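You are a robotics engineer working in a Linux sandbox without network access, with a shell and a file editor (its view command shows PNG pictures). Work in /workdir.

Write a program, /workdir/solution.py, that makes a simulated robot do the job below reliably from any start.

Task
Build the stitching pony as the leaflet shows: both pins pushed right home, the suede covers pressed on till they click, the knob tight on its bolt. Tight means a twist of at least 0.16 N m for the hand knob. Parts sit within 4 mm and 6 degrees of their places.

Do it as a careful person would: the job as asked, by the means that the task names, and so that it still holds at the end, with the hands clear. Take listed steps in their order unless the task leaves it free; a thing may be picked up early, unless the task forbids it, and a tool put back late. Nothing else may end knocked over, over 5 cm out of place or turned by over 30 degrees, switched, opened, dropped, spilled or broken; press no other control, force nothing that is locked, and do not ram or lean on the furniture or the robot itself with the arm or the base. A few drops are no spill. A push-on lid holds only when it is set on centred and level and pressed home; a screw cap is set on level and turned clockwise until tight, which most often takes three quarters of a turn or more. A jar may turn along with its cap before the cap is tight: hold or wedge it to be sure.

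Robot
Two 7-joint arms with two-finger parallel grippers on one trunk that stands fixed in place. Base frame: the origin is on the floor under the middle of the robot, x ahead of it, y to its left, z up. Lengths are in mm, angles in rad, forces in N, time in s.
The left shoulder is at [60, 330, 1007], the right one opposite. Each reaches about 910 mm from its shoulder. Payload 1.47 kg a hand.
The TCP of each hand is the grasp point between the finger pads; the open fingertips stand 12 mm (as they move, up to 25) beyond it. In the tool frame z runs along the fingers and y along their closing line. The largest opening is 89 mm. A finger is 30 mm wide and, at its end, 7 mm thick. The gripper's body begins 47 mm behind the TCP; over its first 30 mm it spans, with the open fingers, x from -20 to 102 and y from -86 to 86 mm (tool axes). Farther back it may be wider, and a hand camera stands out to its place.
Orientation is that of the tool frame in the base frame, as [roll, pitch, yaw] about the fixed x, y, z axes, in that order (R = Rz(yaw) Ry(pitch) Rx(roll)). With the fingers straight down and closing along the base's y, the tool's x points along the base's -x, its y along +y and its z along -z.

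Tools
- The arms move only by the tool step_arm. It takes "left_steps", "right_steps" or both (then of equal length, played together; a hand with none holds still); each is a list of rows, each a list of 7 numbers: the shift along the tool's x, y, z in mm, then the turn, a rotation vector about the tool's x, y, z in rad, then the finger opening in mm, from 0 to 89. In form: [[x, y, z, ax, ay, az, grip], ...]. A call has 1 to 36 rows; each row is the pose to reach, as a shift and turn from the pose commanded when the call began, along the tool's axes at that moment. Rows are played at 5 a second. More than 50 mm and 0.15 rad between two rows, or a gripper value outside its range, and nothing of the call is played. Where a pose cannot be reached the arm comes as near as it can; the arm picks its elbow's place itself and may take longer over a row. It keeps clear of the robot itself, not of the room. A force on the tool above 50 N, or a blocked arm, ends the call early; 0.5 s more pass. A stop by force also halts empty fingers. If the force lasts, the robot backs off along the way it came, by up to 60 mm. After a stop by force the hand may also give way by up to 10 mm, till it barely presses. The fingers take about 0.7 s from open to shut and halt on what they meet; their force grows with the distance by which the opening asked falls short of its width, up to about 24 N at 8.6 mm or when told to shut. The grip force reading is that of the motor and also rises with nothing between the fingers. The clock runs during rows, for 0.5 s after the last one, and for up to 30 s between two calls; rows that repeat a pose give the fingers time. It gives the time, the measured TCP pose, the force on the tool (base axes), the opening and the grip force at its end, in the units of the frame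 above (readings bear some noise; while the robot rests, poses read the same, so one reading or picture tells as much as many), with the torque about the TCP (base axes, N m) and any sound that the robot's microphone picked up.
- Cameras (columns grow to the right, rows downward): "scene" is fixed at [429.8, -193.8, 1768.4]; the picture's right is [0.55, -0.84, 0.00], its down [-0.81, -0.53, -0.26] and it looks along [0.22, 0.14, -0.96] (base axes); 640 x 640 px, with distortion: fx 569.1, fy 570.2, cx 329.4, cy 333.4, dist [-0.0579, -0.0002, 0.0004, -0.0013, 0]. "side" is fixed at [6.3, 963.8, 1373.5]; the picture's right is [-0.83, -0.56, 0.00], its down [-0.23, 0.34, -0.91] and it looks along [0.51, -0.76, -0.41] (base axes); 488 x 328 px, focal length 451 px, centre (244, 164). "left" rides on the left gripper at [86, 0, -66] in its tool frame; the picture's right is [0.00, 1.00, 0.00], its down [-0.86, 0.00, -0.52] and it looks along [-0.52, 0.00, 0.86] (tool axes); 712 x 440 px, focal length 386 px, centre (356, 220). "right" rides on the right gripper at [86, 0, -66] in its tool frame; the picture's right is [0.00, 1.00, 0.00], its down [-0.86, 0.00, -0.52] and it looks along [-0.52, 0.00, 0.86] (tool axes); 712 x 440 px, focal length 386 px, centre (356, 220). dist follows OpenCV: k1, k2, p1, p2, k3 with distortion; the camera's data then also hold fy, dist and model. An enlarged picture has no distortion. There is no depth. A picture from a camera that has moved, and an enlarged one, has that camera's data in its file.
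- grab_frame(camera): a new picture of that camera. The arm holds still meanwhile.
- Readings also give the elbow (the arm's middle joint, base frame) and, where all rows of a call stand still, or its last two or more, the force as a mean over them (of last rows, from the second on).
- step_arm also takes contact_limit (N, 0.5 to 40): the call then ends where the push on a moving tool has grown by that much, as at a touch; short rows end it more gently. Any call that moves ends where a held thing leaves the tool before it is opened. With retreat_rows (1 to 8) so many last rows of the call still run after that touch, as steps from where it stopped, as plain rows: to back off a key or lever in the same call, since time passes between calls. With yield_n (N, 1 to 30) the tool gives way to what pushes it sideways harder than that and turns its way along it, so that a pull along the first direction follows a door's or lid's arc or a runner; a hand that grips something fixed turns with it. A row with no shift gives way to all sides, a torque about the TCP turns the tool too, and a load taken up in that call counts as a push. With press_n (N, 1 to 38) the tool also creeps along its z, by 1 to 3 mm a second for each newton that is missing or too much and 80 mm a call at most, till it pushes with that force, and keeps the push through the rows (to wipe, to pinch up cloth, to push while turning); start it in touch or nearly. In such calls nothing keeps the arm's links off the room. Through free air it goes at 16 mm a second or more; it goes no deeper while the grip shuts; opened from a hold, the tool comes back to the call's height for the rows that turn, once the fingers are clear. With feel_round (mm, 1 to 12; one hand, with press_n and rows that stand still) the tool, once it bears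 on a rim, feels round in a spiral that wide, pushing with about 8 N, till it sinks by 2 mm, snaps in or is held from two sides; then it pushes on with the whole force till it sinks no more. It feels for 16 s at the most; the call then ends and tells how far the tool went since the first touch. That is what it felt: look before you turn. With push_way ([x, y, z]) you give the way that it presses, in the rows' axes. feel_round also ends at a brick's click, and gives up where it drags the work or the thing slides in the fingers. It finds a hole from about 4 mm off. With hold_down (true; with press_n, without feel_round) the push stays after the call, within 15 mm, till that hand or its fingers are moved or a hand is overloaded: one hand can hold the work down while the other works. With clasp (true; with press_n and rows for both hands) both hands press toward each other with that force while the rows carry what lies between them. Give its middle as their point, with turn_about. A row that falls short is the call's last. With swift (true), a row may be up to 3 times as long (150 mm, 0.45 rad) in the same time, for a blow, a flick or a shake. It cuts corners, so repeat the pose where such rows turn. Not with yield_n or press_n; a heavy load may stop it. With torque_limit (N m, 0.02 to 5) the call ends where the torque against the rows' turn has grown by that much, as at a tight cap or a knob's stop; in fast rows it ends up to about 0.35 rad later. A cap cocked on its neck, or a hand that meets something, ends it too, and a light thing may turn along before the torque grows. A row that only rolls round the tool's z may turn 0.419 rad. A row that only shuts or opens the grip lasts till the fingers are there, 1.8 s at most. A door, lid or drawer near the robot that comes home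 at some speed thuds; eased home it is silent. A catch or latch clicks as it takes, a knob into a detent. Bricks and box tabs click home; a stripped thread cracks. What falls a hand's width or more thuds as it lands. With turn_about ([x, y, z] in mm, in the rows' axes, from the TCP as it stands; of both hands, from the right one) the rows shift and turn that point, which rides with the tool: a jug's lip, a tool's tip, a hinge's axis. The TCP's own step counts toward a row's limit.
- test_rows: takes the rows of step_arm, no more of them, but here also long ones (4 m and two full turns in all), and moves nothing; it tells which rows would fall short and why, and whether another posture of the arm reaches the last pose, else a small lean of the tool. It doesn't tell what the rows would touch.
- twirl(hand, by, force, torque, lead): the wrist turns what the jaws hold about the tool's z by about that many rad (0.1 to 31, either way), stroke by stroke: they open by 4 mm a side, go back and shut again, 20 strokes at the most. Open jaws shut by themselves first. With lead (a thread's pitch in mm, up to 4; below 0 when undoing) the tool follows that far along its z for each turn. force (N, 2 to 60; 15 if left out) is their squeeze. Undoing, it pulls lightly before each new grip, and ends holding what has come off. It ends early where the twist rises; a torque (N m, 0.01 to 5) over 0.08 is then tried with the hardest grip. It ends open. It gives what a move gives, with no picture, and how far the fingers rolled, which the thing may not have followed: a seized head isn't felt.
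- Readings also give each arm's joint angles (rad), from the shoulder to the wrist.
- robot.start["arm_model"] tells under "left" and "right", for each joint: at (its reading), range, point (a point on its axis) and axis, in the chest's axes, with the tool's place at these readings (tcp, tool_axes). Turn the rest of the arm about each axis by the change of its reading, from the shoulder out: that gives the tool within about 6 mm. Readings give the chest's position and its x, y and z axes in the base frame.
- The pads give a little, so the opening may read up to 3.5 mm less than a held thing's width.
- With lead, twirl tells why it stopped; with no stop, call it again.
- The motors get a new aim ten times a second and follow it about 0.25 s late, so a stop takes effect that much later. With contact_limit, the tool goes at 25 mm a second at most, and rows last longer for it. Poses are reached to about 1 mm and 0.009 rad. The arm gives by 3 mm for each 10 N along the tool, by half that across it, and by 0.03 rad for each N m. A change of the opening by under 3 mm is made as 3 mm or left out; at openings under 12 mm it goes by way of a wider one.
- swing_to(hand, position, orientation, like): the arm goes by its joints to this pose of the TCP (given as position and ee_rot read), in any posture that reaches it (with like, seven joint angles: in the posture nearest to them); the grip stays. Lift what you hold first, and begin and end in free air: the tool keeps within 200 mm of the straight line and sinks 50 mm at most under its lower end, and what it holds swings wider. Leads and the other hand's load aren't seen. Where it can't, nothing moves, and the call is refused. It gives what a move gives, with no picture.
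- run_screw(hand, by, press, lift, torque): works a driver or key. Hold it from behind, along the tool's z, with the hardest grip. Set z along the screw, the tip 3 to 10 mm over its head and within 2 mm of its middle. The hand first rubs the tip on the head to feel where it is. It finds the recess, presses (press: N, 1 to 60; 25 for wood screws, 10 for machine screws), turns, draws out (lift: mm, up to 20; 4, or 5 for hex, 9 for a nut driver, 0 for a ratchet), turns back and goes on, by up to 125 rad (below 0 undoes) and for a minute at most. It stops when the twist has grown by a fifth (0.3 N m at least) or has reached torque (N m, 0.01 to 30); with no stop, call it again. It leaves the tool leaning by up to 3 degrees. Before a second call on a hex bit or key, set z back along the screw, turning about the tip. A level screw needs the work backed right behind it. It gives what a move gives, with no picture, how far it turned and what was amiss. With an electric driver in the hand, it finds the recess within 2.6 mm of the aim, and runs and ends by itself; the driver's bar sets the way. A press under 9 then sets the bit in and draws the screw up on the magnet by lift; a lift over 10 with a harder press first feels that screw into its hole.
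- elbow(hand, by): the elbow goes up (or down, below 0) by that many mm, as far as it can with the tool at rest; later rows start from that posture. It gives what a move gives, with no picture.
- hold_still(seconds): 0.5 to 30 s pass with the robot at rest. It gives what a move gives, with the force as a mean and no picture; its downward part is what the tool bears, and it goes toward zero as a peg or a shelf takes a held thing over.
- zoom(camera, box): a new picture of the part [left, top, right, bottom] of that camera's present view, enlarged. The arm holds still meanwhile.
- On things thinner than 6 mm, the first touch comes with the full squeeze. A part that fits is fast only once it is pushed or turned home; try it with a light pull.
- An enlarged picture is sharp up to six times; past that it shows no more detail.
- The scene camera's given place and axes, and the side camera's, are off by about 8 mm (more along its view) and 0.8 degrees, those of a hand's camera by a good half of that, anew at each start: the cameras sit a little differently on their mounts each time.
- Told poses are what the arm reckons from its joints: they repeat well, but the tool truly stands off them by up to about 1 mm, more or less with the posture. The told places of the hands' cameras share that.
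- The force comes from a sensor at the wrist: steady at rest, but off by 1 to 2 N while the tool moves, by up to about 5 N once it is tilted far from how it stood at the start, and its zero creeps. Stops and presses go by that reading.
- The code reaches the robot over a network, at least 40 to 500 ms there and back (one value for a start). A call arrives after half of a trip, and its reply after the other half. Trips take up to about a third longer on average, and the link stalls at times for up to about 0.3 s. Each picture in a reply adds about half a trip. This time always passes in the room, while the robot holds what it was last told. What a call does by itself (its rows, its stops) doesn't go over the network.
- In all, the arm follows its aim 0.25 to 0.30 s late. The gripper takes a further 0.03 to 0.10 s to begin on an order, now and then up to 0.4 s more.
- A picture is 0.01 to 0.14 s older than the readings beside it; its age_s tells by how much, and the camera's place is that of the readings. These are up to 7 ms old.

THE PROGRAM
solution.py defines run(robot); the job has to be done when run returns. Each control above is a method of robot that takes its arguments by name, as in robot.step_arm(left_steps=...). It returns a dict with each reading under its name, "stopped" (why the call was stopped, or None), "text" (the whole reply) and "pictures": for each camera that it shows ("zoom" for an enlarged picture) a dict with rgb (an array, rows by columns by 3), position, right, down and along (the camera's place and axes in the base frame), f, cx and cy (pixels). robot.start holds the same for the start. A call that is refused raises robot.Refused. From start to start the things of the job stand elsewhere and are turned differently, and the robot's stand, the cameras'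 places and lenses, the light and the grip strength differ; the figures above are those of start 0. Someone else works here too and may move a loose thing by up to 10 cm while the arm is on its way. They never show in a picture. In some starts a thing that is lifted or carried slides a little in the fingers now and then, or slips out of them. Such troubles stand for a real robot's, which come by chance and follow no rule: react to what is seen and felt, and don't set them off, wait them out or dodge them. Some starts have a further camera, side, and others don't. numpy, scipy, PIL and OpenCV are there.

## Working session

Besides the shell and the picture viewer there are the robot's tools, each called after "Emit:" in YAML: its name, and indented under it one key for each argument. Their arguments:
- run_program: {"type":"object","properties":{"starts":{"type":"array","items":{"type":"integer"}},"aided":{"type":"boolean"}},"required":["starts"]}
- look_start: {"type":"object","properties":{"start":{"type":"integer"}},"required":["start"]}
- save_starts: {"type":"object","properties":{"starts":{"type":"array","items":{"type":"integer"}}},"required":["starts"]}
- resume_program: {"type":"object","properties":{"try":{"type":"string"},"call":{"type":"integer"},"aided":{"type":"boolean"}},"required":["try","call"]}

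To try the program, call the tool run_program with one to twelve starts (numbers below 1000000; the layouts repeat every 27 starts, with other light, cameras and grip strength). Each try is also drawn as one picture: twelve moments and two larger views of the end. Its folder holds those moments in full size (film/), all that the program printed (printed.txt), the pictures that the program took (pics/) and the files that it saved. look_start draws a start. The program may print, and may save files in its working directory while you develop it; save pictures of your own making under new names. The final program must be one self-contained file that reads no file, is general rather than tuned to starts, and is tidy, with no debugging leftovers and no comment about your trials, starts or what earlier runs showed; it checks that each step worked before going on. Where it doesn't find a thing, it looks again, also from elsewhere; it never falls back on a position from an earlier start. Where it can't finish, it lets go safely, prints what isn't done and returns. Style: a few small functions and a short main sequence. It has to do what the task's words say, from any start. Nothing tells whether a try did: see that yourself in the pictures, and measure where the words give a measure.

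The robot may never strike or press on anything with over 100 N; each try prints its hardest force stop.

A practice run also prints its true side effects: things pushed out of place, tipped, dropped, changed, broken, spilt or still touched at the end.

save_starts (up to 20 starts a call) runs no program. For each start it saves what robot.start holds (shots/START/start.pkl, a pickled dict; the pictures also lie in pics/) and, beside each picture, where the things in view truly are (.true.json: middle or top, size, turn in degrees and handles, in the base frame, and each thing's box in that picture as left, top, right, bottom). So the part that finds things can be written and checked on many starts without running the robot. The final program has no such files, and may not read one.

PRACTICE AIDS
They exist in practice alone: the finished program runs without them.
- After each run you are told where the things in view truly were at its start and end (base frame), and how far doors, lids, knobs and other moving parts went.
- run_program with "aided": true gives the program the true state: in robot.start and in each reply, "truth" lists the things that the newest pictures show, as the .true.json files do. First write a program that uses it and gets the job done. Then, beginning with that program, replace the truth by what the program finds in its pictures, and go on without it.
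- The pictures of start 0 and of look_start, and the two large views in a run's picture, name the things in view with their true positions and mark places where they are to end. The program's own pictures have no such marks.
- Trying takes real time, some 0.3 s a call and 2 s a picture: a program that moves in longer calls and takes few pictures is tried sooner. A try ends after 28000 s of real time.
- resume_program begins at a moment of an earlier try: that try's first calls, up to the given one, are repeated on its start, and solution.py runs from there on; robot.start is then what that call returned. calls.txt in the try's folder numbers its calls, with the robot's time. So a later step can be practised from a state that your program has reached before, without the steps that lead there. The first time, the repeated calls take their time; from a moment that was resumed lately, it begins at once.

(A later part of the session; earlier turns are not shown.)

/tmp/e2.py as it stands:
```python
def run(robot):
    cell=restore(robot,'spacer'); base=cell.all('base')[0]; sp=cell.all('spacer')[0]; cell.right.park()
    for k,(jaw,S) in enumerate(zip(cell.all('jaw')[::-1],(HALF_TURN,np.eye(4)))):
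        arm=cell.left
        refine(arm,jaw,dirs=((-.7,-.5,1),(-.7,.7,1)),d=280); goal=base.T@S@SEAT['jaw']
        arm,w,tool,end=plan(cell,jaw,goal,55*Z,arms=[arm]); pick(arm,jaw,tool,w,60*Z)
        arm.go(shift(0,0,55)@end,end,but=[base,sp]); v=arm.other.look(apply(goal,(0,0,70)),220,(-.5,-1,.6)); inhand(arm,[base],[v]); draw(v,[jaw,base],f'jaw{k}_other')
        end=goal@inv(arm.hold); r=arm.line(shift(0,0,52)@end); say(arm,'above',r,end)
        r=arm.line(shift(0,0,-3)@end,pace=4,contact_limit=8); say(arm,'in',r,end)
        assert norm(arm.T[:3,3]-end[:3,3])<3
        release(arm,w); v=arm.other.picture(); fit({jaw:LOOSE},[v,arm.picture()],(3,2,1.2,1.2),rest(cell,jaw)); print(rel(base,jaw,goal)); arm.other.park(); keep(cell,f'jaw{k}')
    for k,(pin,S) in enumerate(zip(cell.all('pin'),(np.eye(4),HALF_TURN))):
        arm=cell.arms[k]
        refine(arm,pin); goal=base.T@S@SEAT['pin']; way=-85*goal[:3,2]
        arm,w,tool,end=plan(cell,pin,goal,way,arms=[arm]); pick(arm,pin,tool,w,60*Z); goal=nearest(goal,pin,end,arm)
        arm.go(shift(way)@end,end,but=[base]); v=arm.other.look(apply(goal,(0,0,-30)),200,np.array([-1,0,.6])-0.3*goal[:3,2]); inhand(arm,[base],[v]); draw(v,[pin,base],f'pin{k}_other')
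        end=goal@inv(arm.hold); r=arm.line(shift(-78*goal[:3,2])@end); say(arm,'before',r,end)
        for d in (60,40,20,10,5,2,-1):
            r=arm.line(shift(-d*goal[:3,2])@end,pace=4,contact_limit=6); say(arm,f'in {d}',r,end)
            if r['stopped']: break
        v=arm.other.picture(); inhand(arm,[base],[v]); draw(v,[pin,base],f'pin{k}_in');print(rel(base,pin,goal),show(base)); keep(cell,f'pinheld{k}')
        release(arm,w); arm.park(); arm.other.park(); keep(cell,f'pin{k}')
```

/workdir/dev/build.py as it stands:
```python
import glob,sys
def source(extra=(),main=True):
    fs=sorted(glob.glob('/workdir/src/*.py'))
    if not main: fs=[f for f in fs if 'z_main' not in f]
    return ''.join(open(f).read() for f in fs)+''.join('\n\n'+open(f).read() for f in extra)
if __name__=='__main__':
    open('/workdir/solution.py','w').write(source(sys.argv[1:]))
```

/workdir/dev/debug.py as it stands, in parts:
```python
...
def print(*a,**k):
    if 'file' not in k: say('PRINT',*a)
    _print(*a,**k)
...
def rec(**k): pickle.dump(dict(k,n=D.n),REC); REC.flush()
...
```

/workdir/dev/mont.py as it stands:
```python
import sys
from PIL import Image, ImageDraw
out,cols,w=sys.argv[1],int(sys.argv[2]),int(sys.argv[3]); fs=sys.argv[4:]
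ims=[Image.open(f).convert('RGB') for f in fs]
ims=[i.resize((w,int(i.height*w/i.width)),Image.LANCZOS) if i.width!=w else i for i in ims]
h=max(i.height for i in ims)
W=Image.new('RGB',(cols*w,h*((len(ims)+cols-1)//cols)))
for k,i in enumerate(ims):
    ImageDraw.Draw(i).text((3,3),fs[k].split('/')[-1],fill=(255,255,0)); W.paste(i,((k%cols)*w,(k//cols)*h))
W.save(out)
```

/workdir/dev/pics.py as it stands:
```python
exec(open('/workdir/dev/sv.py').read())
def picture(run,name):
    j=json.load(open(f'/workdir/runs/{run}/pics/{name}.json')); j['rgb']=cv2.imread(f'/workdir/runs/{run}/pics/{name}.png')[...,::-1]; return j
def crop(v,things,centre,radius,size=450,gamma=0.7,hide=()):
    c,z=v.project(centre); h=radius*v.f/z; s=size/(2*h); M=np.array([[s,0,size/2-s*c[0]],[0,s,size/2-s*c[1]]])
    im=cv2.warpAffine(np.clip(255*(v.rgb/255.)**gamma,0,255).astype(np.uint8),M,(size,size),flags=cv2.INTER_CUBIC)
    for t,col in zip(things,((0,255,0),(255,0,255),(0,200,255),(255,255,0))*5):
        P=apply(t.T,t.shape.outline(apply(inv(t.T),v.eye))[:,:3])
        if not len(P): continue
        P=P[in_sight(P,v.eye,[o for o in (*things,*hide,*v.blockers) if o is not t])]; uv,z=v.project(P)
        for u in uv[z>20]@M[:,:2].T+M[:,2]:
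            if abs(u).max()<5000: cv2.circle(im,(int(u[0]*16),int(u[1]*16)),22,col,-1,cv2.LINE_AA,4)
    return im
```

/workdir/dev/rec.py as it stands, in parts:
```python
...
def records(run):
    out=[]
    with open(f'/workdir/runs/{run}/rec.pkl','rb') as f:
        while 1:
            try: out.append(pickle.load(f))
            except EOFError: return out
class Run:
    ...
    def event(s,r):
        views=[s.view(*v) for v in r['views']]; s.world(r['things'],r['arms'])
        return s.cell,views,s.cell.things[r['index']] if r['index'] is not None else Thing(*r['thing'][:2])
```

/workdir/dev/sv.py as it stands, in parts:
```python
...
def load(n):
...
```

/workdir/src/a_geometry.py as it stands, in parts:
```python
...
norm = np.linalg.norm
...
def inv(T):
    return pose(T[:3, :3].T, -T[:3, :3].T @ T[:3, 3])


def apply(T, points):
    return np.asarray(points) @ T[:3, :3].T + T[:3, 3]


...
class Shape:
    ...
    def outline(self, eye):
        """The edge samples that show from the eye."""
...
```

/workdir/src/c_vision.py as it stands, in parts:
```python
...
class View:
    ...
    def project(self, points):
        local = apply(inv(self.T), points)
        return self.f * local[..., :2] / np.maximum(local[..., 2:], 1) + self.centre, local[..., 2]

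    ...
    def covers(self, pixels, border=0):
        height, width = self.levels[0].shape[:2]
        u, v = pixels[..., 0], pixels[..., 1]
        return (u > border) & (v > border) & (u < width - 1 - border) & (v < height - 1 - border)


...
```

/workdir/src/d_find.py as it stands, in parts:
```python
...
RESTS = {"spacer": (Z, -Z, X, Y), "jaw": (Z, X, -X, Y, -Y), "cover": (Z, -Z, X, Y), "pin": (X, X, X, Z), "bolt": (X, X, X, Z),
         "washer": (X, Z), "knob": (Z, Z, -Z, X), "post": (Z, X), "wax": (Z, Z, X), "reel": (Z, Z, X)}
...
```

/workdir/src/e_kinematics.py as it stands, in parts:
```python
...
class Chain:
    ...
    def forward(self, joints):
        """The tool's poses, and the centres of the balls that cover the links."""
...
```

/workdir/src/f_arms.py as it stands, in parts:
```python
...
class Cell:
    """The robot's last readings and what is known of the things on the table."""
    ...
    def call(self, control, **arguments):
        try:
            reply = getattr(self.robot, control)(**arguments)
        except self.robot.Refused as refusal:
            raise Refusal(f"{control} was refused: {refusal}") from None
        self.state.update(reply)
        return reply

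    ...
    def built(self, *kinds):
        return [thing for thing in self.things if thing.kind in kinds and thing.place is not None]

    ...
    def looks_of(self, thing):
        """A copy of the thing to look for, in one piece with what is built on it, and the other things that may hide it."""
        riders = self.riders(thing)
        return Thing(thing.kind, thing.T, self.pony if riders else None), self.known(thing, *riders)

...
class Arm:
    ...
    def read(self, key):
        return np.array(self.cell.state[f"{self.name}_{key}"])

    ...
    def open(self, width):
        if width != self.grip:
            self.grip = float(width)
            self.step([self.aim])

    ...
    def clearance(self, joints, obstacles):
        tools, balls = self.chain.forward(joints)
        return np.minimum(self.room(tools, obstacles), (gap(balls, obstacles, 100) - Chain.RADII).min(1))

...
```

View /workdir/runs/031_start14/film.png

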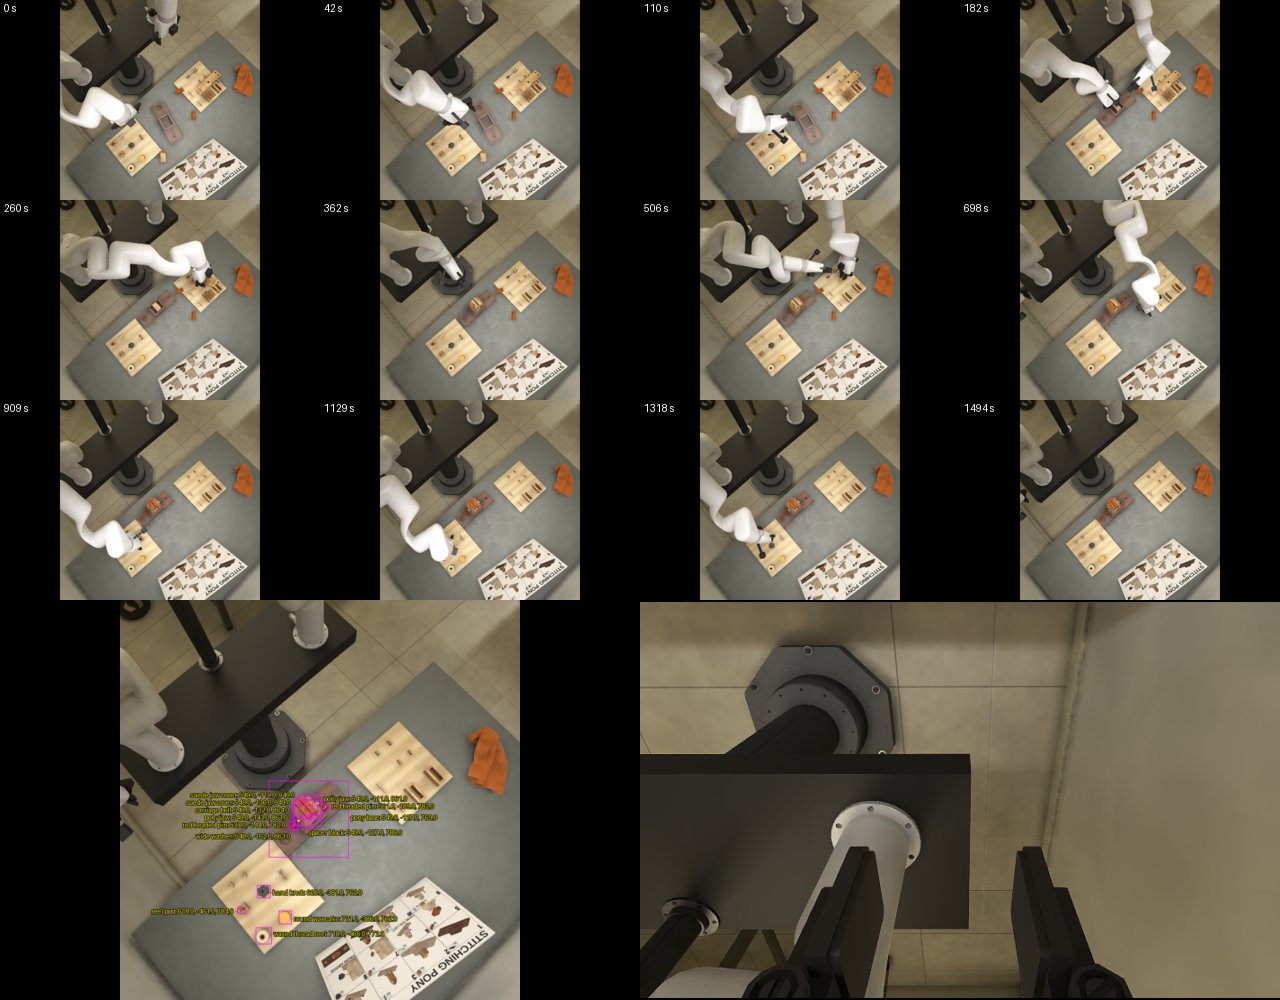

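```bash
cd /workdir; cat > /tmp/w/t1.py <<'E'
import pickle,numpy as np,sys
np.set_printoptions(precision=2,suppress=True)
def recs(run):
    f=open(f'/workdir/runs/{run}/rec.pkl','rb'); R=[]
    while True:
        try: R.append(pickle.load(f))
        except EOFError: return R
for run,a,b in (('031_start6',443,451),('031_start6',465,472),('031_start14',562,569)):
  for r in recs(run):
    if r['what']=='move' and a<=r['n']<=b: print(r['n'],r['control'],r['stopped'],r['state']['right_width'],r['state']['right_finger_force'],r['state']['right_position'],r['state']['right_force'])
E
python3 /tmp/w/t1.py; ls runs/031_start6/d044*; python3 dev/mont.py /tmp/w/m.png 1 1500 runs/031_start6/d0442* runs/031_start6/d0445*
```

```text
443 step_arm None 45.1 0.1 [541.2, -453.3, 824.9] [-0.1, -0.4, -0.4]
444 swing_to None 45.1 0.1 [587.5, -445.7, 836.4] [-0.1, -0.3, -0.6]
446 step_arm None 45.1 0.1 [588.1, -446.2, 805.9] [-0.1, -0.6, -0.9]
447 step_arm None 45.1 0.1 [589.3, -446.5, 776.4] [-0.1, -0.6, -0.8]
448 step_arm None 35.8 27.8 [589.4, -446.4, 776.7] [-0.2, -0.7, -0.8]
449 step_arm None 44.5 0.0 [589.4, -446.4, 776.7] [-0.3, -0.7, -0.9]
450 step_arm None 44.5 0.1 [587.9, -445.1, 837.4] [-0.2, -0.3, -0.8]
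451 step_arm None 44.5 0.0 [588.1, -445.6, 886.8] [-0.1, -0.6, -0.9]
465 swing_to None 44.5 0.0 [566.4, -432.2, 878.7] [-0.2, -0.5, -1.0]
466 swing_to None 44.5 0.1 [588.9, -445.1, 837.2] [-0.2, -0.5, -0.9]
468 step_arm None 44.5 0.2 [589.4, -446.3, 806.9] [-0.1, -0.5, -0.4]
469 step_arm None 44.5 0.0 [589.3, -447.8, 775.9] [-0.1, -0.3, -0.7]
470 step_arm None 35.8 27.6 [589.4, -447.8, 776.1] [-0.2, -0.3, -0.6]
471 step_arm None 44.5 0.0 [589.4, -447.8, 776.1] [-0.1, -0.3, -0.7]
472 step_arm None 44.5 0.0 [588.4, -445.3, 836.7] [0.1, -0.5, -1.4]
562 swing_to None 45.2 0.1 [620.9, -380.5, 841.7] [0.3, 0.1, -0.2]
564 step_arm None 45.2 0.1 [620.9, -382.3, 813.6] [0.5, 0.0, 0.1]
565 step_arm None 45.2 0.0 [621.4, -382.5, 782.7] [0.2, 0.3, 0.2]
566 step_arm None 35.9 27.9 [621.3, -382.5, 782.8] [0.3, 0.5, 0.3]
567 step_arm None 44.7 0.1 [621.4, -382.5, 782.8] [0.2, 0.4, 0.3]
568 step_arm None 44.7 0.1 [620.4, -380.9, 842.3] [0.4, 0.2, -0.3]
569 step_arm None 44.7 0.0 [620.2, -381.2, 893.2] [0.4, 0.1, -0.4]
runs/031_start6/d0442_find_knob.jpg
runs/031_start6/d0445_re_knob.jpg
```

View /tmp/w/m.png

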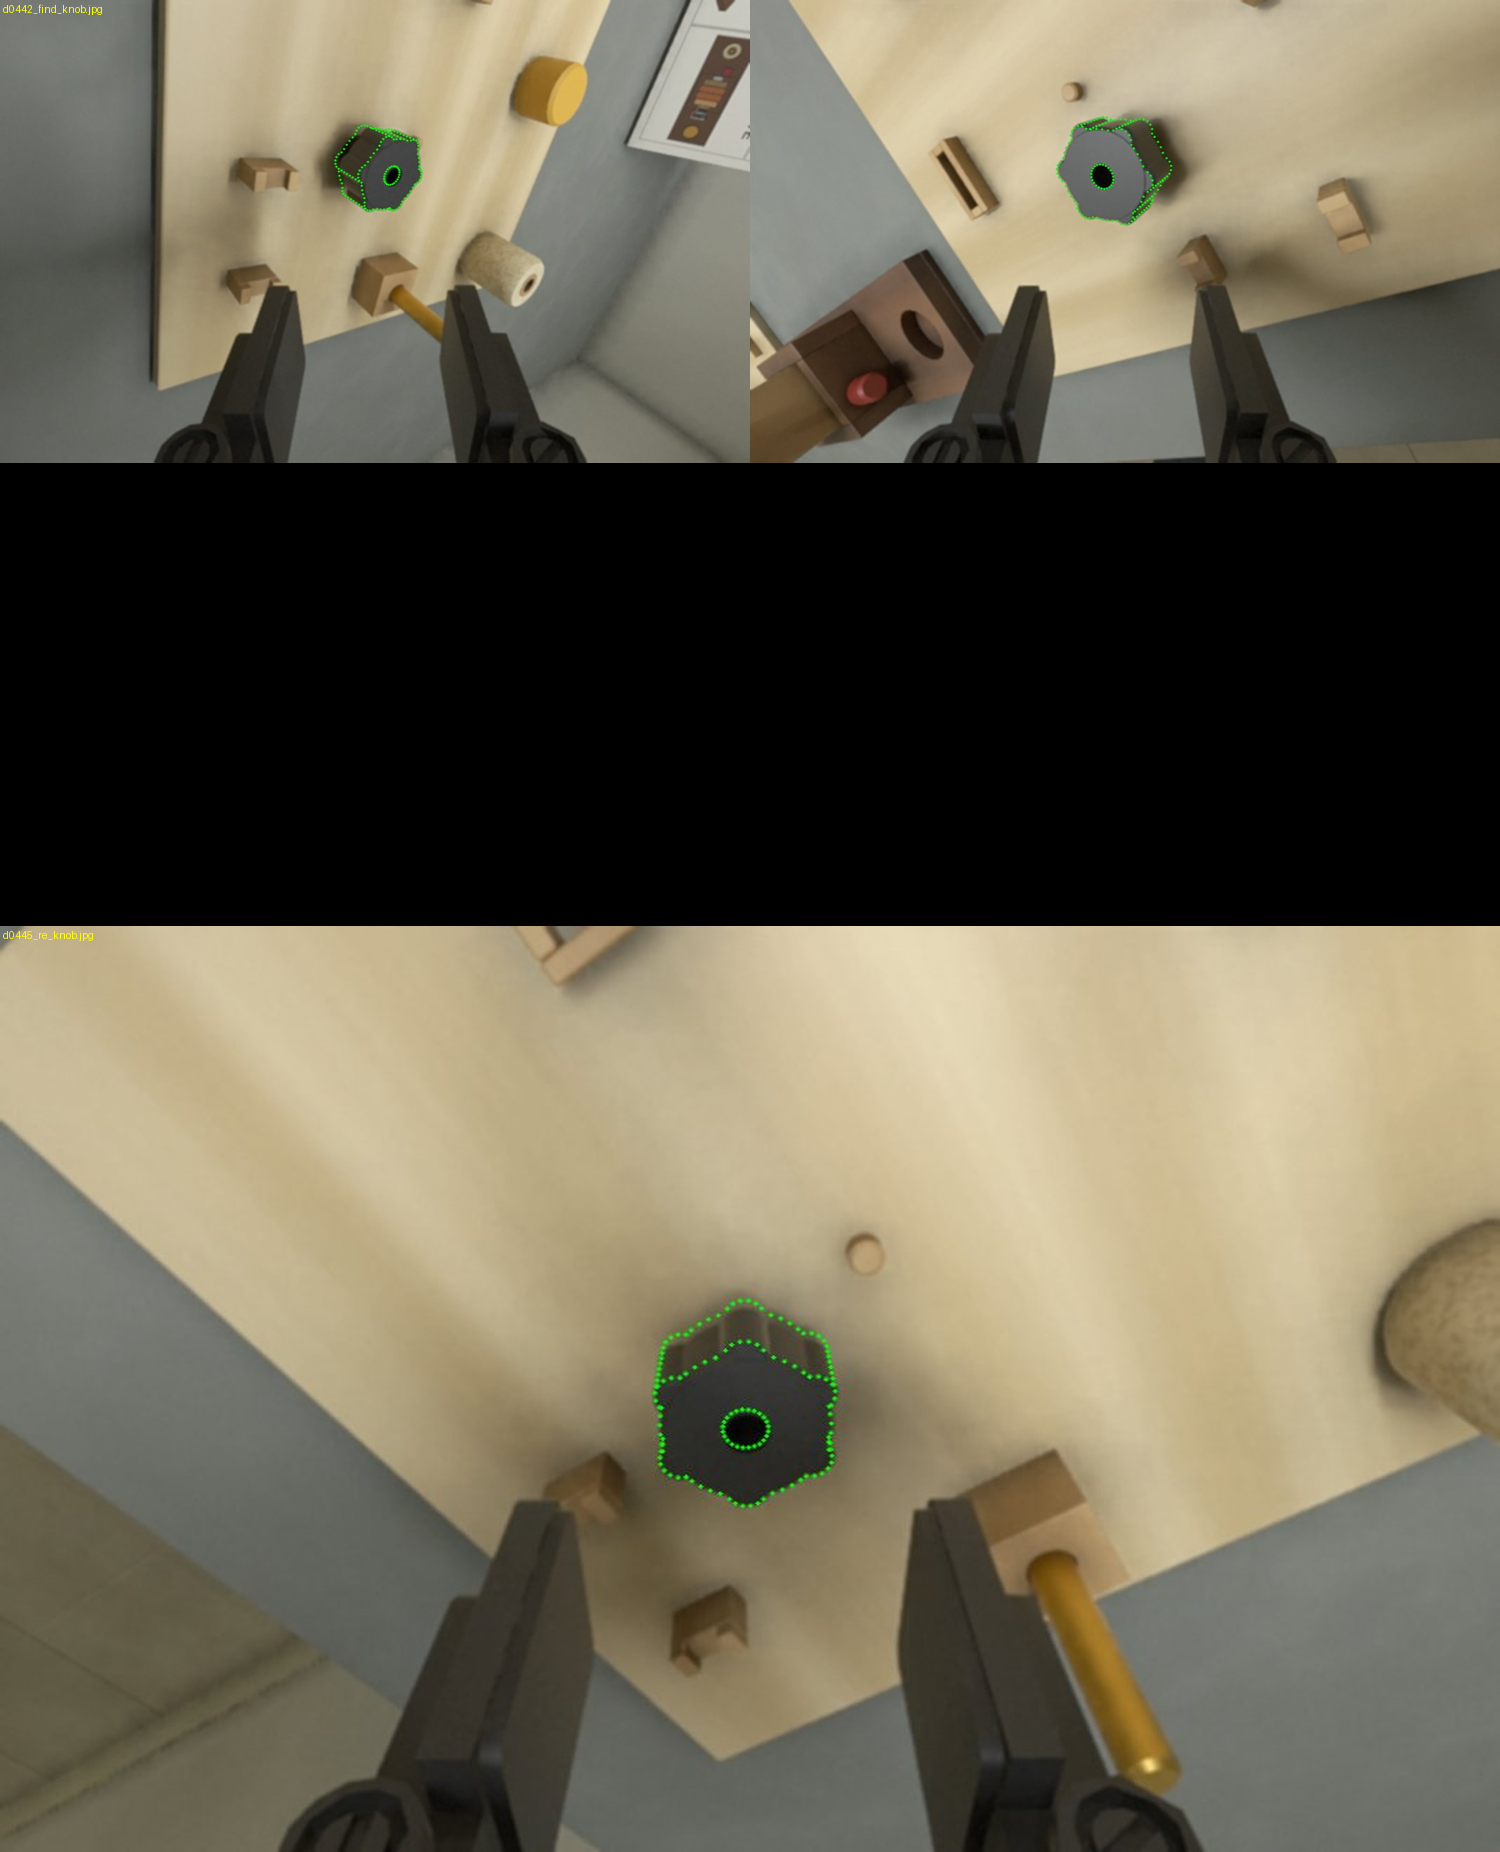

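```bash
cd /workdir; cut -c1-200 runs/031_start14/log.txt | sed -n '58,88p;137,160p;206,225p;286,320p'
```

```text
[102 186s c57] INSTALL jaw
[102 186s c57]  LOCATE jaw
[109 202s c58]   find jaw [660.8 246.1 763.1] up [-1.0, 0.07, 0.04] 0.82 2 views true[-0.2  0.1  0.1]
[109 202s c60]  grip jaw left price 10.1 w 50 z [0.07, -0.29, -0.95] -> [0.93, 0.25, 0.26] local [-21.1   0.  121.8]
[113 211s c60]  recheck jaw d[ 0.8 -0.3 -0.3] r[-0.2  0.1 -0.1] share 0.84/243 1 views true[ 0.7 -0.1 -0.2]
[116 217s c60]   width 49.9 F [-0.9  0.1  0.1]
[118 219s c61]  load jaw tool d [ 0.1  0.6 -1.4] r [-0.3 -0.2 -0.5] share 0.75/161 1 views true[0.2 0.3 2.1]
[118 219s c61]  PUT jaw STAGE [592.8 161.2 749. ] up[0. 0. 1.]
[122 229s c61]   load jaw tool d [ 0.  -0.   0.1] r [-0.  -0.2  0. ] share 0.78/157 1 views true[-1.2  0.7  0.1]
[124 233s c61]     > stopped in row 7 (left hand): CONTACT
[124 233s c61]   push 6 short -0.6 side [0.3 0.1 0. ] F [-2.  -0.4  1.1] w 49.9 stopped
[125 233s c61]   load jaw tool d [-0.1 -0.   0.1] r [-0.  -0.1  0. ] share 0.77/157 1 views true[-0.3  0.3  0.6]
[127 236s c61]   rest jaw short 0.6 fast False
[127 236s c61] INSTALL jaw
[127 236s c62]  LOCATE jaw
[131 243s c63]   find jaw [642.  177.9 829.8] up [-0.54, 0.01, 0.84] 0.80 2 views true[-0.   0.9  0.8]
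[132 247s c64]  grip jaw right price 2.4 w 50 z [0.45, 0.12, -0.89] -> [-0.0, 0.86, -0.5] local [ -5.6   0.  118.2]
[135 251s c64]  recheck jaw d[-0.1 -0.1 -0.5] r[-0.3  0.  -0.2] share 0.85/186 1 views true[-0.1  0.9  0.3]
[138 257s c64]   width 49.9 F [-0.4  0.7  0.3]
[140 260s c64]  load jaw tool d [-0.1  0.1  0.1] r [-0.  -0.2  0.1] share 0.78/71 1 views true[0.5 0.3 0.9]
[140 260s c64]  PUT jaw
[141 260s c64]   REFUSED swing_to was refused: it found no way there; nothing moved
[149 275s c65]   recheck base d[-0.4  0.2 -0.3] r[ 0.1 -0.1 -0. ] share 0.89/894 3 views true[0.2 0.6 0.5]
[149 275s c66]   load jaw tool d [-0.2 -0.   0.8] r [0.7 0.3 0.2] share 0.78/435 3 views true[-0.3  1.3  1.3]
[152 287s c66]     > stopped in row 18 (right hand): CONTACT
[152 287s c66]   push 6 short -0.4 side [-0.  -0.2  0. ] F [-1.  -0.7  1.5] w 49.9 stopped
[155 287s c66]   recheck base d[-0.2  0.1 -0.5] r[ 0.1 -0.1  0.1] share 0.89/853 3 views true[ 0.   0.7 -0. ]
[155 287s c67]   load jaw tool d [ 0.3  0.  -0.3] r [-0.  -0.2 -0. ] share 0.74/416 3 views true[0.3 0.9 1.1]
[160 292s c67]   recheck base d[-0.2  0.1  0.2] r[ 0.  -0.1  0. ] share 0.89/938 3 views true[-0.2  0.8  0.2]
[160 292s c68]   recheck jaw d[-0.4  0.5 -0.2] r[-0.4 -0.1  0.1] share 0.83/623 3 views true[-0.1  1.5  0.9]
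[160 292s c68]   rest jaw short 0.7 fast False
[248 435s c87] INSTALL pin
[248 435s c87]  LOCATE pin
[255 450s c89]   find pin [663.4 292.3 756.3] up [0.64, 0.76, -0.09] 0.73 2 views true[0.4 0.3 0.3]
[255 450s c90] PRINT Starting this step afresh: no hand can get at the pin
[255 450s c90] CLEAR_HANDS
[257 457s c90] LOCATE base
[261 462s c91]  find base [ 556.  -111.2  847.5] up [0.01, 0.0, 1.0] 0.88 2 views true[ 0.   0.8 78.5]
[261 462s c91] INSTALL pin
[261 462s c91]  LOCATE pin
[266 473s c92]   find pin [663.6 292.  756.5] up [0.76, 0.65, -0.07] 0.77 2 views true[ 0.6 -0.   0.5]
[266 473s c95]  grip pin left price 6.2 w 8 z [-0.19, 0.01, -0.98] -> [0.33, -0.27, -0.91] local [17.7 14.9 26.2]
[269 480s c96]  recheck pin d[ 0.4  0.2 -0.2] r[ 0.   0.5 -0.5] share 0.66/139 1 views true[1.1 0.2 0.2]
[272 486s c96]   width 7.5 F [-0.2 -0.1  0.4]
[274 488s c96]  load pin tool d [-0.2  0.1 -0. ] r [ 0.  -0.6  0.2] share 0.67/96 1 views true[1.1 0.7 0.5]
[274 488s c96]  PUT pin STAGE [615.5 272.  765.2] up[ 1. -0.  0.]
[281 498s c97]   recheck jaw board d[ 0.3 -0.7 -0.1] r[-0.  -0.1 -0.2] share 0.78/664 2 views true[ 0.3 -0.1  0.7]
[281 498s c97]   load pin tool d [-0.4  0.  -0.4] r [-0.   0.9  0. ] share 0.75/173 2 views true[0.2 0.4 1.5]
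[283 503s c97]     > stopped in row 8 (left hand): CONTACT
[283 503s c97]   push 6 short 2.5 side [ 0.4 -0.6  0. ] F [-0.8  0.1  0.1] w 7.5 stopped
[285 503s c98]   recheck jaw board d[0.5 0.  0.1] r[ 0.  -0.   0.1] share 0.81/591 2 views true[-0.2 -0.1  0.8]
[285 503s c98]   load pin tool d [-0.3  0.  -0. ] r [-0. -0. -0.] share 0.68/144 2 views true[0.1 0.7 0.7]
[290 507s c98]   recheck jaw board d[-0.2 -0.4 -0.1] r[-0.  -0.1  0.1] share 0.79/1032 3 views true[-0.4 -0.5  0.7]
[290 507s c99]   recheck pin d[-0.5 -0.8 -2.1] r[-0.3  0.   0.4] share 0.76/399 3 views true[-0.3 -0.1  0.7]
[290 507s c99]   rest pin short 0.6 fast False
[369 639s c115] INSTALL cover
[369 639s c115]  LOCATE cover
[375 652s c116]   find cover [572.   70.2 755.7] up [0.97, -0.23, -0.07] 0.81 2 views true[0.  0.2 0.7]
[375 652s c118]  grip cover left price 5.9 w 54.5 z [0.02, 0.24, -0.97] -> [0.01, -1.0, 0.01] local [17.9  0.  15. ]
[378 657s c118]  recheck cover d[ 0.1 -0.2 -0.3] r[0.3 0.1 0.5] share 0.83/175 1 views true[0.1 0.  0.4]
[381 662s c118]   width 52.8 F [-0.5 -0.3  0.3]
[383 665s c118]  load cover tool d [-1.3  0.   1.1] r [ 0.1  2.2 -0.1] share 0.93/133 1 views true[-1.2  1.3 -0.2]
[383 665s c118]  PUT cover
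[390 674s c119]   recheck base d[0. 0. 0.] r[0. 0. 0.] share 0.24/1622 3 views true[ 6.6 17.4  0.1]
[391 677s c119] PRINT Starting this step afresh: the base isn't where it was
[391 677s c119] CLEAR_HANDS
[394 686s c119]  SET_DOWN
[394 686s c119]   PUT cover STAGE [660.4  -3.4 747.2] up[1. 0. 0.]
[398 694s c120]    load cover tool d [-0.1  0.  -0. ] r [-0.  -0.3  0. ] share 0.87/133 1 views true[-0.6 -0.4  0.4]
[400 698s c120]      > stopped in row 7 (left hand): CONTACT
[400 698s c120]    push 6 short 0.4 side [ 0.6 -0.1  0. ] F [-0.6 -0.1  0.4] w 52.8 stopped
[401 698s c120]    load cover tool d [ 0.  0. -0.] r [-0. -0.  0.] share 0.83/133 1 views true[-0.6 -0.7 -0.2]
[403 702s c120]    rest cover short 0.6 fast False
[404 705s c120] LOCATE base
[408 710s c122]  find base [ 549.6 -127.9  849.5] up [0.0, 0.0, 1.0] 0.86 2 views true[ 0.6  1.1 80.5]
[496 855s c141] INSTALL washer
[496 855s c141]  LOCATE washer
[502 868s c142]   find washer [ 620.8 -307.7  763.2] up [0.93, -0.37, 0.01] 0.87 2 views true[-0.2  0.3  0.2]
[502 868s c147] PRINT Starting this step afresh: no hand can get at the washer
[502 868s c147] CLEAR_HANDS
[504 879s c147] LOCATE base
[509 885s c149]  find base [ 550.  -128.   849.8] up [0.0, 0.0, 1.0] 0.77 2 views true[ 1.  -0.  80.8]
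[509 885s c149] INSTALL washer
[509 885s c149]  LOCATE washer
[516 895s c150]   find washer [ 621.3 -308.3  763.8] up [0.93, -0.37, 0.04] 0.87 2 views true[ 0.3 -0.3  0.8]
[516 895s c151]  grip washer right price 7.6 w 27.4 z [0.04, 0.22, -0.98] -> [0.74, 0.25, -0.62] local [16.  -5.8 17. ]
[520 902s c151]  recheck washer d[-0.6  0.6 -0.1] r[-0.1  0.   0.1] share 0.71/71 1 views true[-0.3  0.3  0.7]
[523 907s c151]   width 26.8 F [-0.8  0.1  1.7]
[525 909s c151]  load washer tool d [-0.8  0.2 -2.1] r [-0.1  3.7  0.3] share 0.88/81 1 views true[-0.2 -1.1 -1.7]
[525 909s c151]  PUT washer
[526 909s c151]   REFUSED swing_to was refused: it found no way there; nothing moved
[533 920s c153]   recheck base d[-1.1  0.6  0.9] r[-0.1 -0.1  0. ] share 0.80/1930 3 views true[-0.   0.3  0.4]
[533 920s c153]   recheck bolt d[ 0.2  0.8 -1.4] r[ 1.5 -0.   0.2] share 0.79/181 3 views true[-0.1  0.4  1. ]
[533 920s c153]   load washer tool d [ 1.2  0.  -1.3] r [ 0.1 -1.1 -0.2] share 0.89/146 3 views true[ 0.7 -0.2  0.3]
[533 920s c153]   STEADY bolt
[533 920s c154]    grip bolt left price 5.7 w 22 z [0.0, -0.69, -0.72] -> [0.0, -0.69, -0.72] local [ -0.    6.3 -28.8]
[536 930s c154]    recheck bolt d[ 0.4  0.1 -0.3] r[-0.3  0.  -0.4] share 0.49/55 1 views true[0.3 0.5 0.7]
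[539 935s c154]     width 22.1 F [-1.1  0.5  0.2]
[542 935s c155]   recheck base d[-0.  -0.1 -0.2] r[-0.   0.   0.1] share 0.80/1520 3 views true[-0.1  0.3  0.2]
[542 935s c155]   recheck bolt d[ 0.2  0.6 -1.4] r[1.5 0.  0. ] share 0.77/158 3 views true[-0.1  0.3  0.8]
[542 935s c156]   load washer tool d [-0.  0. -0.] r [ 0.   0.1 -0. ] share 0.89/96 3 views true[ 0.7 -0.2  0.3]
[544 944s c156]   push 6 short -2.8 side [ 0.1 -0.  -0.1] F [ 1.1 -4.3  0.6] w 26.8 FREE
[547 944s c157]   recheck base d[ 0.3  1.8 -0.8] r[-0.5  0.1 -0.1] share 0.74/1521 3 views true[ 0.2  1.1 -0.7]
[547 944s c157]   recheck bolt d[-0.2  0.1 -0.5] r[ 0.5  0.  -0.4] share 0.82/98 3 views true[-0.   0.4  1. ]
[547 944s c158]   load washer tool d [ 0.2 -0.   0. ] r [-0.  -0.1 -0. ] share 0.54/18 3 views true[0.7 0.1 0.1]
[554 954s c159]   recheck base d[-0.1 -0.9  0.6] r[ 0.3 -0.1 -0.1] share 0.77/2086 3 views true[ 0.1  0.2 -0.1]
[554 954s c159]   recheck bolt d[-0.2  0.4 -1.1] r[ 0.9  0.  -0.4] share 0.73/183 3 views true[-0.4  0.4  1. ]
[554 954s c159]   recheck washer d[-0.6 -0.8  1.3] r[0.4 0.  0.2] share 0.86/61 3 views true[-0.8  0.3  1.4]
[554 954s c159]   rest washer short -0.8 fast False
[554 954s c159] checkpoint 554
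```

```bash
cd /workdir; cut -c1-200 runs/031_start14/log.txt | sed -n '196,206p'; cat > /tmp/w/t2.py <<'E'
exec(open('/workdir/dev/rec.py').read())
np.set_printoptions(precision=1,suppress=True,linewidth=200)
for r in records('031_start14'):
    if 360<=r['n']<=392:
        if 'truth' in r: print(r['n'],r['what'],[(t['name'],t['centre'],t.get('turn')) for t in r['truth'] if t['name']=='pony base'])
        elif r['what']=='move': print(r['n'],r['control'],[k for k in r['args'] if 'steps' in k] or r['args']['hand'],r['stopped'],*[r['state'][k] for k in ('left_position','left_force','right_position','right_force')])
E
python3 /tmp/w/t2.py
```

```text
[360 628s c113]   push 10 short 1.1 side [-0.1  0.5 -0. ] F [-1.5  0.1  2.1] w 54.9 stopped
[363 628s c113]   recheck base d[ 0.   0.1 -0.4] r[-0.   0.1  0. ] share 0.85/1558 3 views true[0.  0.6 0.1]
[363 628s c114]   recheck jaw d[0.5 0.3 0.1] r[-0.1  0.3  0.4] share 0.87/231 3 views true[0.8 1.1 0.3]
[363 628s c114]   load cover tool d [ 0.9  0.3 -0.7] r [-0.1  8.4 -0.4] share 0.83/195 3 views true[-0.4  1.9 -0.7]
[364 635s c114]     > heard: snap
[364 635s c114]   push 32 short -0.8 side [-0.6 -0.2  0. ] F [-5.8  5.5 22.9] w 54.9 FREE
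[369 639s c115]   recheck base d[ 0.6 -0.2  0. ] r[-0.  -0.2  0. ] share 0.85/1813 3 views true[0.6 0.4 0.1]
[369 639s c115]   recheck jaw d[ 0.5 -0.1  0.1] r[0.2 0.3 0.2] share 0.87/266 3 views true[0.1 1.4 0.3]
[369 639s c115]   recheck cover d[ 0.6 -0.3  0.6] r[ 0.6 -0.2  0.3] share 0.90/210 3 views true[ 1.2  1.4 -0.5]
[369 639s c115]   rest cover short -0.0 fast True
[369 639s c115] INSTALL cover
360 step_arm ['left_steps'] stopped in row 20 (left hand): the force on the tool changed by as much as was asked; the commanded pose now lies on the row's line, as far along as the tool got [554.9, -98.0, 952.1] [-1.5, 0.1, 2.1] [461.4, -102.0, 1023.7] [0.0, 1.5, 0.9]
363 recheck [('pony base', [555.0, -112.0, 769.0], None)]
363 recheck [('pony base', [555.0, -112.0, 769.0], None)]
363 load [('pony base', [555.0, -112.0, 769.0], None)]
364 step_arm ['left_steps'] None [555.1, -99.1, 947.3] [-5.8, 5.5, 22.9] [461.0, -101.8, 1024.0] [0.1, 1.3, 1.0]
365 step_arm ['left_steps'] None [555.3, -98.2, 947.7] [-1.4, 0.4, 0.5] [461.4, -102.0, 1023.7] [0.1, 1.4, 0.8]
366 step_arm ['left_steps'] None [554.3, -44.4, 959.6] [-1.4, 0.0, 0.3] [461.5, -102.0, 1023.7] [0.0, 1.3, 0.8]
369 recheck [('pony base', [555.0, -112.0, 769.0], None)]
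369 recheck [('pony base', [555.0, -112.0, 769.0], None)]
369 recheck [('pony base', [555.0, -112.0, 769.0], None)]
370 swing_to right None [554.3, -44.2, 959.3] [-1.5, 0.4, 0.6] [280.0, -445.7, 1077.0] [0.2, 0.2, 0.2]
371 swing_to left None [652.3, -12.9, 951.5] [-1.6, 0.0, 0.2] [280.2, -445.3, 1077.4] [0.2, 0.1, -0.1]
372 swing_to left None [554.9, 48.8, 827.6] [-1.0, 0.1, -0.1] [280.2, -445.2, 1077.4] [0.1, 0.3, 0.1]
374 swing_to left None [547.3, 72.3, 829.0] [-0.4, -0.1, 0.1] [280.1, -444.8, 1077.4] [0.0, 0.1, 0.1]
375 find [('pony base', [549.0, -129.0, 769.0], None)]
376 step_arm ['left_steps'] None [547.5, 72.2, 829.0] [-0.5, -0.2, 0.2] [280.1, -444.9, 1077.4] [0.0, 0.1, 0.1]
377 swing_to left None [573.1, 50.7, 830.9] [-0.3, 0.1, 0.2] [280.0, -445.1, 1077.4] [0.2, 0.0, -0.1]
378 recheck [('pony base', [549.0, -129.0, 769.0], None)]
379 step_arm ['left_steps'] None [573.8, 57.6, 801.6] [-0.4, 0.1, 0.3] [280.0, -444.9, 1077.4] [0.3, 0.0, -0.1]
380 step_arm ['left_steps'] None [573.6, 64.5, 772.4] [-0.4, -0.1, -0.1] [280.1, -444.9, 1077.4] [0.3, 0.1, 0.1]
381 step_arm ['left_steps'] None [573.7, 64.2, 772.7] [-0.5, -0.3, 0.3] [280.1, -444.9, 1077.4] [0.2, 0.0, 0.0]
382 step_arm ['left_steps'] None [573.3, 64.1, 833.0] [-0.1, 0.0, -0.2] [280.1, -444.9, 1077.4] [0.4, 0.1, -0.1]
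383 load [('pony base', [549.0, -129.0, 769.0], None)]
384 swing_to left None [367.3, -24.3, 1057.3] [-0.6, 0.1, 0.0] [280.0, -444.9, 1077.4] [0.1, 0.3, -0.1]
385 swing_to left None [554.7, -82.3, 986.7] [-1.9, -0.2, 0.4] [280.1, -444.9, 1077.4] [0.3, 0.3, 0.0]
386 swing_to right None [554.9, -82.2, 986.7] [-1.9, 0.1, 0.4] [462.6, -81.7, 1024.5] [0.2, 1.3, 0.9]
390 recheck [('pony base', [549.0, -129.0, 769.0], None)]
391 step_arm ['left_steps'] None [554.7, -82.0, 987.8] [-1.9, -0.2, 0.6] [462.5, -81.7, 1024.7] [0.3, 1.4, 0.9]
392 step_arm ['right_steps'] None [554.8, -82.0, 987.8] [-1.9, -0.1, 0.4] [461.9, -82.3, 1074.0] [0.1, 1.5, 0.7]
```

```bash
cd /workdir; cat > /tmp/w/t2.py <<'E'
exec(open('/workdir/dev/rec.py').read())
np.set_printoptions(precision=2,suppress=True,linewidth=200)
R=Run('031_start14')
ev=[r for r in R.recs if r['what']=='recheck' and r['n']==369][-1]
cell,views,t=R.event(ev)
for r in R.recs:
    if 370<=r['n']<=375 and r['what']=='move':
        h=r['args']['hand']; arm=getattr(cell,h); q0=r['before'][h][0]; q1=np.array(r['state'][h+'_joint angles']); cell.state.update(r['state'])
        Q=np.linspace(q0,q1,40)
        print(r['n'],h,'dt',r['dt'],'dq',q1-q0,'like err',np.abs(q1-r['args']['like']).max())
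        print('  clear',arm.clearance(Q,cell.built('base',*RESTS)).round(0)[::2])
for r in R.recs:
    if 'truth' in r and r['n'] in (369,375): print([t for t in r['truth'] if t['name']=='pony base'])
E
python3 /tmp/w/t2.py; ls runs/031_start14/film; grep -n "^37[0-5]" runs/031_start14/calls.txt | cut -c1-200
```

```text
370 right dt 4.7999999999999545 dq [ 0.41  0.37 -1.51 -0.23 -1.28  1.24 -1.84] like err 0.003774111280514081
  clear [30. 30. 30. 30. 30. 30. 30. 30. 30. 30. 30. 30. 30. 30. 30. 30. 30. 30. 30. 30.]
371 left dt 2.2000000000000455 dq [ 0.32  0.03 -0.16 -0.1   0.1  -0.74  0.19] like err 0.024465408805030897
  clear [30. 30. 29. 28. 28. 27. 26. 25. 24. 24. 24. 25. 25. 26. 27. 30. 30. 30. 30. 30.]
372 left dt 2.199999999999932 dq [ 0.35  0.24 -0.17 -0.25  0.92 -0.77 -0.71] like err 0.006545328925683103
  clear [30. 30. 30. 30. 30. 30. 30. 30. 30. 30. 30. 30. 30. 30. 30. 30. 30. 30. 30. 30.]
374 left dt 4.0 dq [-0.05 -0.27 -0.34  0.36 -2.    1.45  0.21] like err 0.011978851598496931
  clear [30. 30. 30. 30. 30. 30. 30. 30. 30. 30. 30. 30. 30. 30. 30. 30. 30. 30. 30. 30.]
[{'name': 'pony base', 'centre': [555.0, -112.0, 769.0], 'size': [260.0, 90.0, 58.0], 'yaw': -89.0, 'tilt': 0, 'foot_top_z': [740.0, 798.0]}]
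[{'name': 'pony base', 'centre': [555.0, -112.0, 769.0], 'size': [260.0, 90.0, 58.0], 'yaw': -89.0, 'tilt': 0, 'foot_top_z': [740.0, 798.0]}]
[{'name': 'pony base', 'centre': [555.0, -112.0, 769.0], 'size': [260.0, 90.0, 58.0], 'yaw': -89.0, 'tilt': 0, 'foot_top_z': [740.0, 798.0]}]
[{'name': 'pony base', 'centre': [549.0, -129.0, 769.0], 'size': [260.0, 90.0, 58.0], 'yaw': -90.0, 'tilt': 0, 'foot_top_z': [740.0, 798.0]}]
00_0s.png
01_42s.png
02_110s.png
03_182s.png
04_260s.png
05_362s.png
06_506s.png
07_698s.png
08_909s.png
09_1129s.png
10_1318s.png
11_1494s.png
370:370 646.1 s swing_to
371:371 648.3 s swing_to
372:372 648.5 s grab_frame
373:373 652.3 s swing_to
374:374 652.5 s grab_frame
375:375 655.2 s step_arm
```

```bash
cd /workdir; cat > /tmp/w/t2.py <<'E'
exec(open('/workdir/dev/rec.py').read())
np.set_printoptions(precision=2,suppress=True,linewidth=200)
rows=[]
for run in ('031_start14','031_start6'):
    R=Run(run); cell=R.cell
    calls={int(l.split()[0]):float(l.split()[1]) for l in open(f'/workdir/runs/{run}/calls.txt') if l[0].isdigit()}
    for r in R.recs:
        if r.get('control')=='swing_to':
            h=r['args']['hand']; arm=getattr(cell,h); q0=r['before'][h][0]; q1=np.array(r['args']['like'])
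            P=arm.chain.forward(np.linspace(q0,q1,60))[0][:,:3,3]; a,b=P[0],P[-1]
            s=np.clip((P-a)@(b-a)/((b-a)@(b-a)+1e-9),0,1); dev=norm(P-a-s[:,None]*(b-a),axis=1).max(); dip=min(a[2],b[2])-P[:,2].min()
            dq=np.abs(q1-q0).max()
            rows.append((r['what'],run,r['n'],dq,r.get('dt',0),dip,dev,norm(b-a)))
for x in rows:
    if x[0]=='refused' or x[5]>40 or x[6]>170 or (x[1].endswith('14') and 370<=x[2]<=374): print(x[:3],np.array(x[3:]),'extra',round(x[4]-1.1*x[3]-0.9,1))
print(len(rows))
E
python3 /tmp/w/t2.py
```

```text
('move', '031_start14', 3) [  1.04   2.1   41.41  62.76 204.85] extra 0.1
('move', '031_start14', 103) [  2.48   5.6    0.   179.21 456.79] extra 2.0
('move', '031_start14', 134) [  1.94   3.2    0.   193.72 721.34] extra 0.2
('refused', '031_start14', 141) [  1.78   0.     0.    36.71 307.  ] extra -2.9
('move', '031_start14', 144) [  2.28   4.9    0.   270.58 568.32] extra 1.5
('move', '031_start14', 263) [  2.2    4.2    0.   282.96 460.27] extra 0.9
('move', '031_start14', 370) [  1.84   4.8    0.    74.63 391.2 ] extra 1.9
('move', '031_start14', 371) [  0.74   2.2    5.48  12.86 102.71] extra 0.5
('move', '031_start14', 372) [  0.91   2.2    0.    34.4  169.39] extra 0.3
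('move', '031_start14', 374) [  2.01   4.     0.   151.36  25.03] extra 0.9
('move', '031_start14', 425) [  2.39   4.8    0.   257.54 336.86] extra 1.3
('move', '031_start14', 453) [  2.39   5.3    0.   257.97 337.72] extra 1.8
('refused', '031_start14', 526) [  1.69   0.     0.    69.81 279.03] extra -2.8
('move', '031_start6', 19) [  1.18   2.4    0.   179.47 659.54] extra 0.2
('move', '031_start6', 32) [  2.68  34.2    0.   172.03 164.58] extra 30.4
('move', '031_start6', 41) [  1.57   3.     0.   203.5  712.56] extra 0.4
('move', '031_start6', 49) [  1.71   4.3    0.   200.19 724.47] extra 1.5
('move', '031_start6', 56) [  1.64   3.5    0.   175.29 706.69] extra 0.8
('move', '031_start6', 111) [  1.93   3.1    0.   241.95 774.13] extra 0.1
('move', '031_start6', 121) [  2.1    3.7    0.   192.52 628.85] extra 0.5
('move', '031_start6', 163) [  2.06   4.4    0.   270.42 366.61] extra 1.2
('move', '031_start6', 180) [  2.05   5.4    0.   248.18 385.82] extra 2.2
('move', '031_start6', 195) [  2.59   5.3    0.   316.73 301.3 ] extra 1.5
('refused', '031_start6', 241) [  1.95   0.     0.   119.06 375.31] extra -3.1
('move', '031_start6', 243) [  1.7    3.7    0.   209.84 688.14] extra 0.9
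('move', '031_start6', 280) [  2.02   3.7  159.02 246.84 491.74] extra 0.6
('move', '031_start6', 301) [  2.16   4.     0.   177.53 577.72] extra 0.7
('move', '031_start6', 411) [  2.26   4.     0.   216.94 557.89] extra 0.6
('move', '031_start6', 416) [  1.88   5.9   48.41  93.33 137.5 ] extra 2.9
('move', '031_start6', 481) [  3.12   4.4    0.   212.79 392.25] extra 0.1
('refused', '031_start6', 539) [  1.12   0.     0.    67.74 293.84] extra -2.1
('move', '031_start6', 707) [  3.17   5.3    0.   208.13 388.58] extra 0.9
564
```

```bash
cd /workdir; cat dev/pics.py | head -30; cat > /tmp/w/t2.py <<'E'
exec(open('/workdir/dev/rec.py').read())
R=Run('031_start14')
ev=[r for r in R.recs if r['what']=='find' and r['n']==375][-1]
cell,views,t=R.event(ev)
ims=[]
for v in views:
    im=v.rgb.copy(); c,o=cell.looks_of(cell.base)
    P=apply(c.T,c.shape.outline(apply(inv(c.T),v.eye))[:,:3]); uv,z=v.project(P)
    for u in uv[(z>20)&v.covers(uv)]: cv2.circle(im,(int(u[0]),int(u[1])),1,(0,255,0),-1)
    ims.append(im)
cv2.imwrite('/tmp/w/m.png',np.hstack(ims)[...,::-1])
E
python3 /tmp/w/t2.py
```

```text
exec(open('/workdir/dev/sv.py').read())
def picture(run,name):
    j=json.load(open(f'/workdir/runs/{run}/pics/{name}.json')); j['rgb']=cv2.imread(f'/workdir/runs/{run}/pics/{name}.png')[...,::-1]; return j
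def crop(v,things,centre,radius,size=450,gamma=0.7,hide=()):
    c,z=v.project(centre); h=radius*v.f/z; s=size/(2*h); M=np.array([[s,0,size/2-s*c[0]],[0,s,size/2-s*c[1]]])
    im=cv2.warpAffine(np.clip(255*(v.rgb/255.)**gamma,0,255).astype(np.uint8),M,(size,size),flags=cv2.INTER_CUBIC)
    for t,col in zip(things,((0,255,0),(255,0,255),(0,200,255),(255,255,0))*5):
        P=apply(t.T,t.shape.outline(apply(inv(t.T),v.eye))[:,:3])
        if not len(P): continue
        P=P[in_sight(P,v.eye,[o for o in (*things,*hide,*v.blockers) if o is not t])]; uv,z=v.project(P)
        for u in uv[z>20]@M[:,:2].T+M[:,2]:
            if abs(u).max()<5000: cv2.circle(im,(int(u[0]*16),int(u[1]*16)),22,col,-1,cv2.LINE_AA,4)
    return im
```

View /tmp/w/m.png

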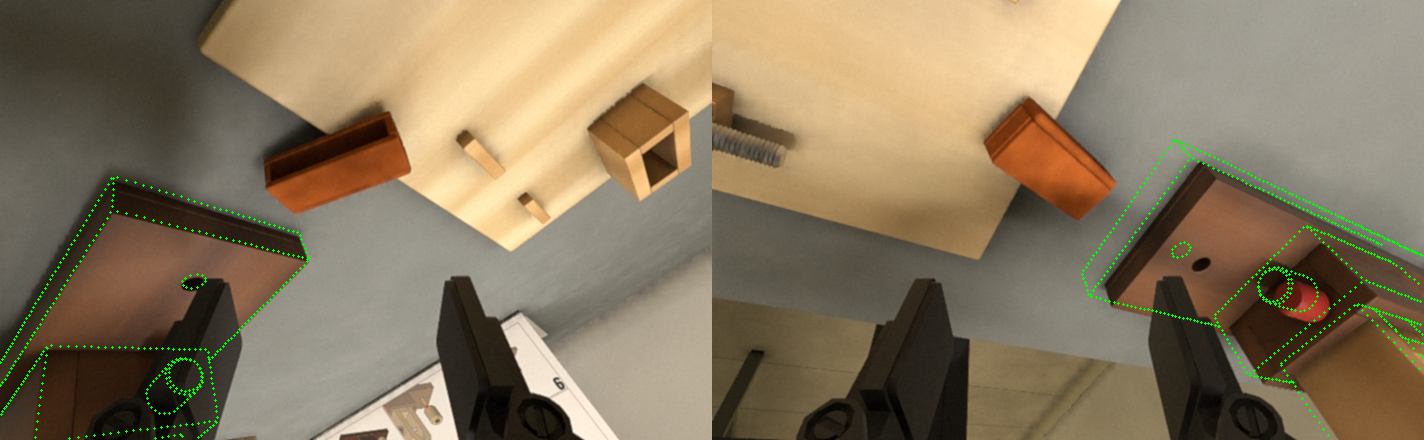

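```bash
cd /workdir; cat > /tmp/w/t2.py <<'E'
exec(open('/workdir/dev/rec.py').read())
R=records('031_start14')
r=[r for r in R if r['n']==374 and r['what']=='move'][0]
q0=r['before']['left'][0].tolist(); q1=r['args']['like']
open('/tmp/w/e2.py','w').write(f'''
def run(robot):
    cell=Cell(robot); arm=cell.left; q0=np.array({q0}); q1=np.array({q1})
    def to(j):
        T=arm.chain.forward(j)[0]; t=cell.state['clock']
        r=cell.call("swing_to", hand='left', position=T[:3, 3].tolist(), like=j.tolist(), orientation=Rotation.from_matrix(T[:3, :3]).as_euler("xyz").tolist())
        print(t,cell.state['clock'],r['text'][:90].replace(chr(10),' '),np.abs(arm.joints-j).max().round(2))
    to(q0); to(q1); to(q0); to(q1)
''')
E
python3 /tmp/w/t2.py; python3 dev/build.py /tmp/w/e2.py
```

```text
(no output)
```

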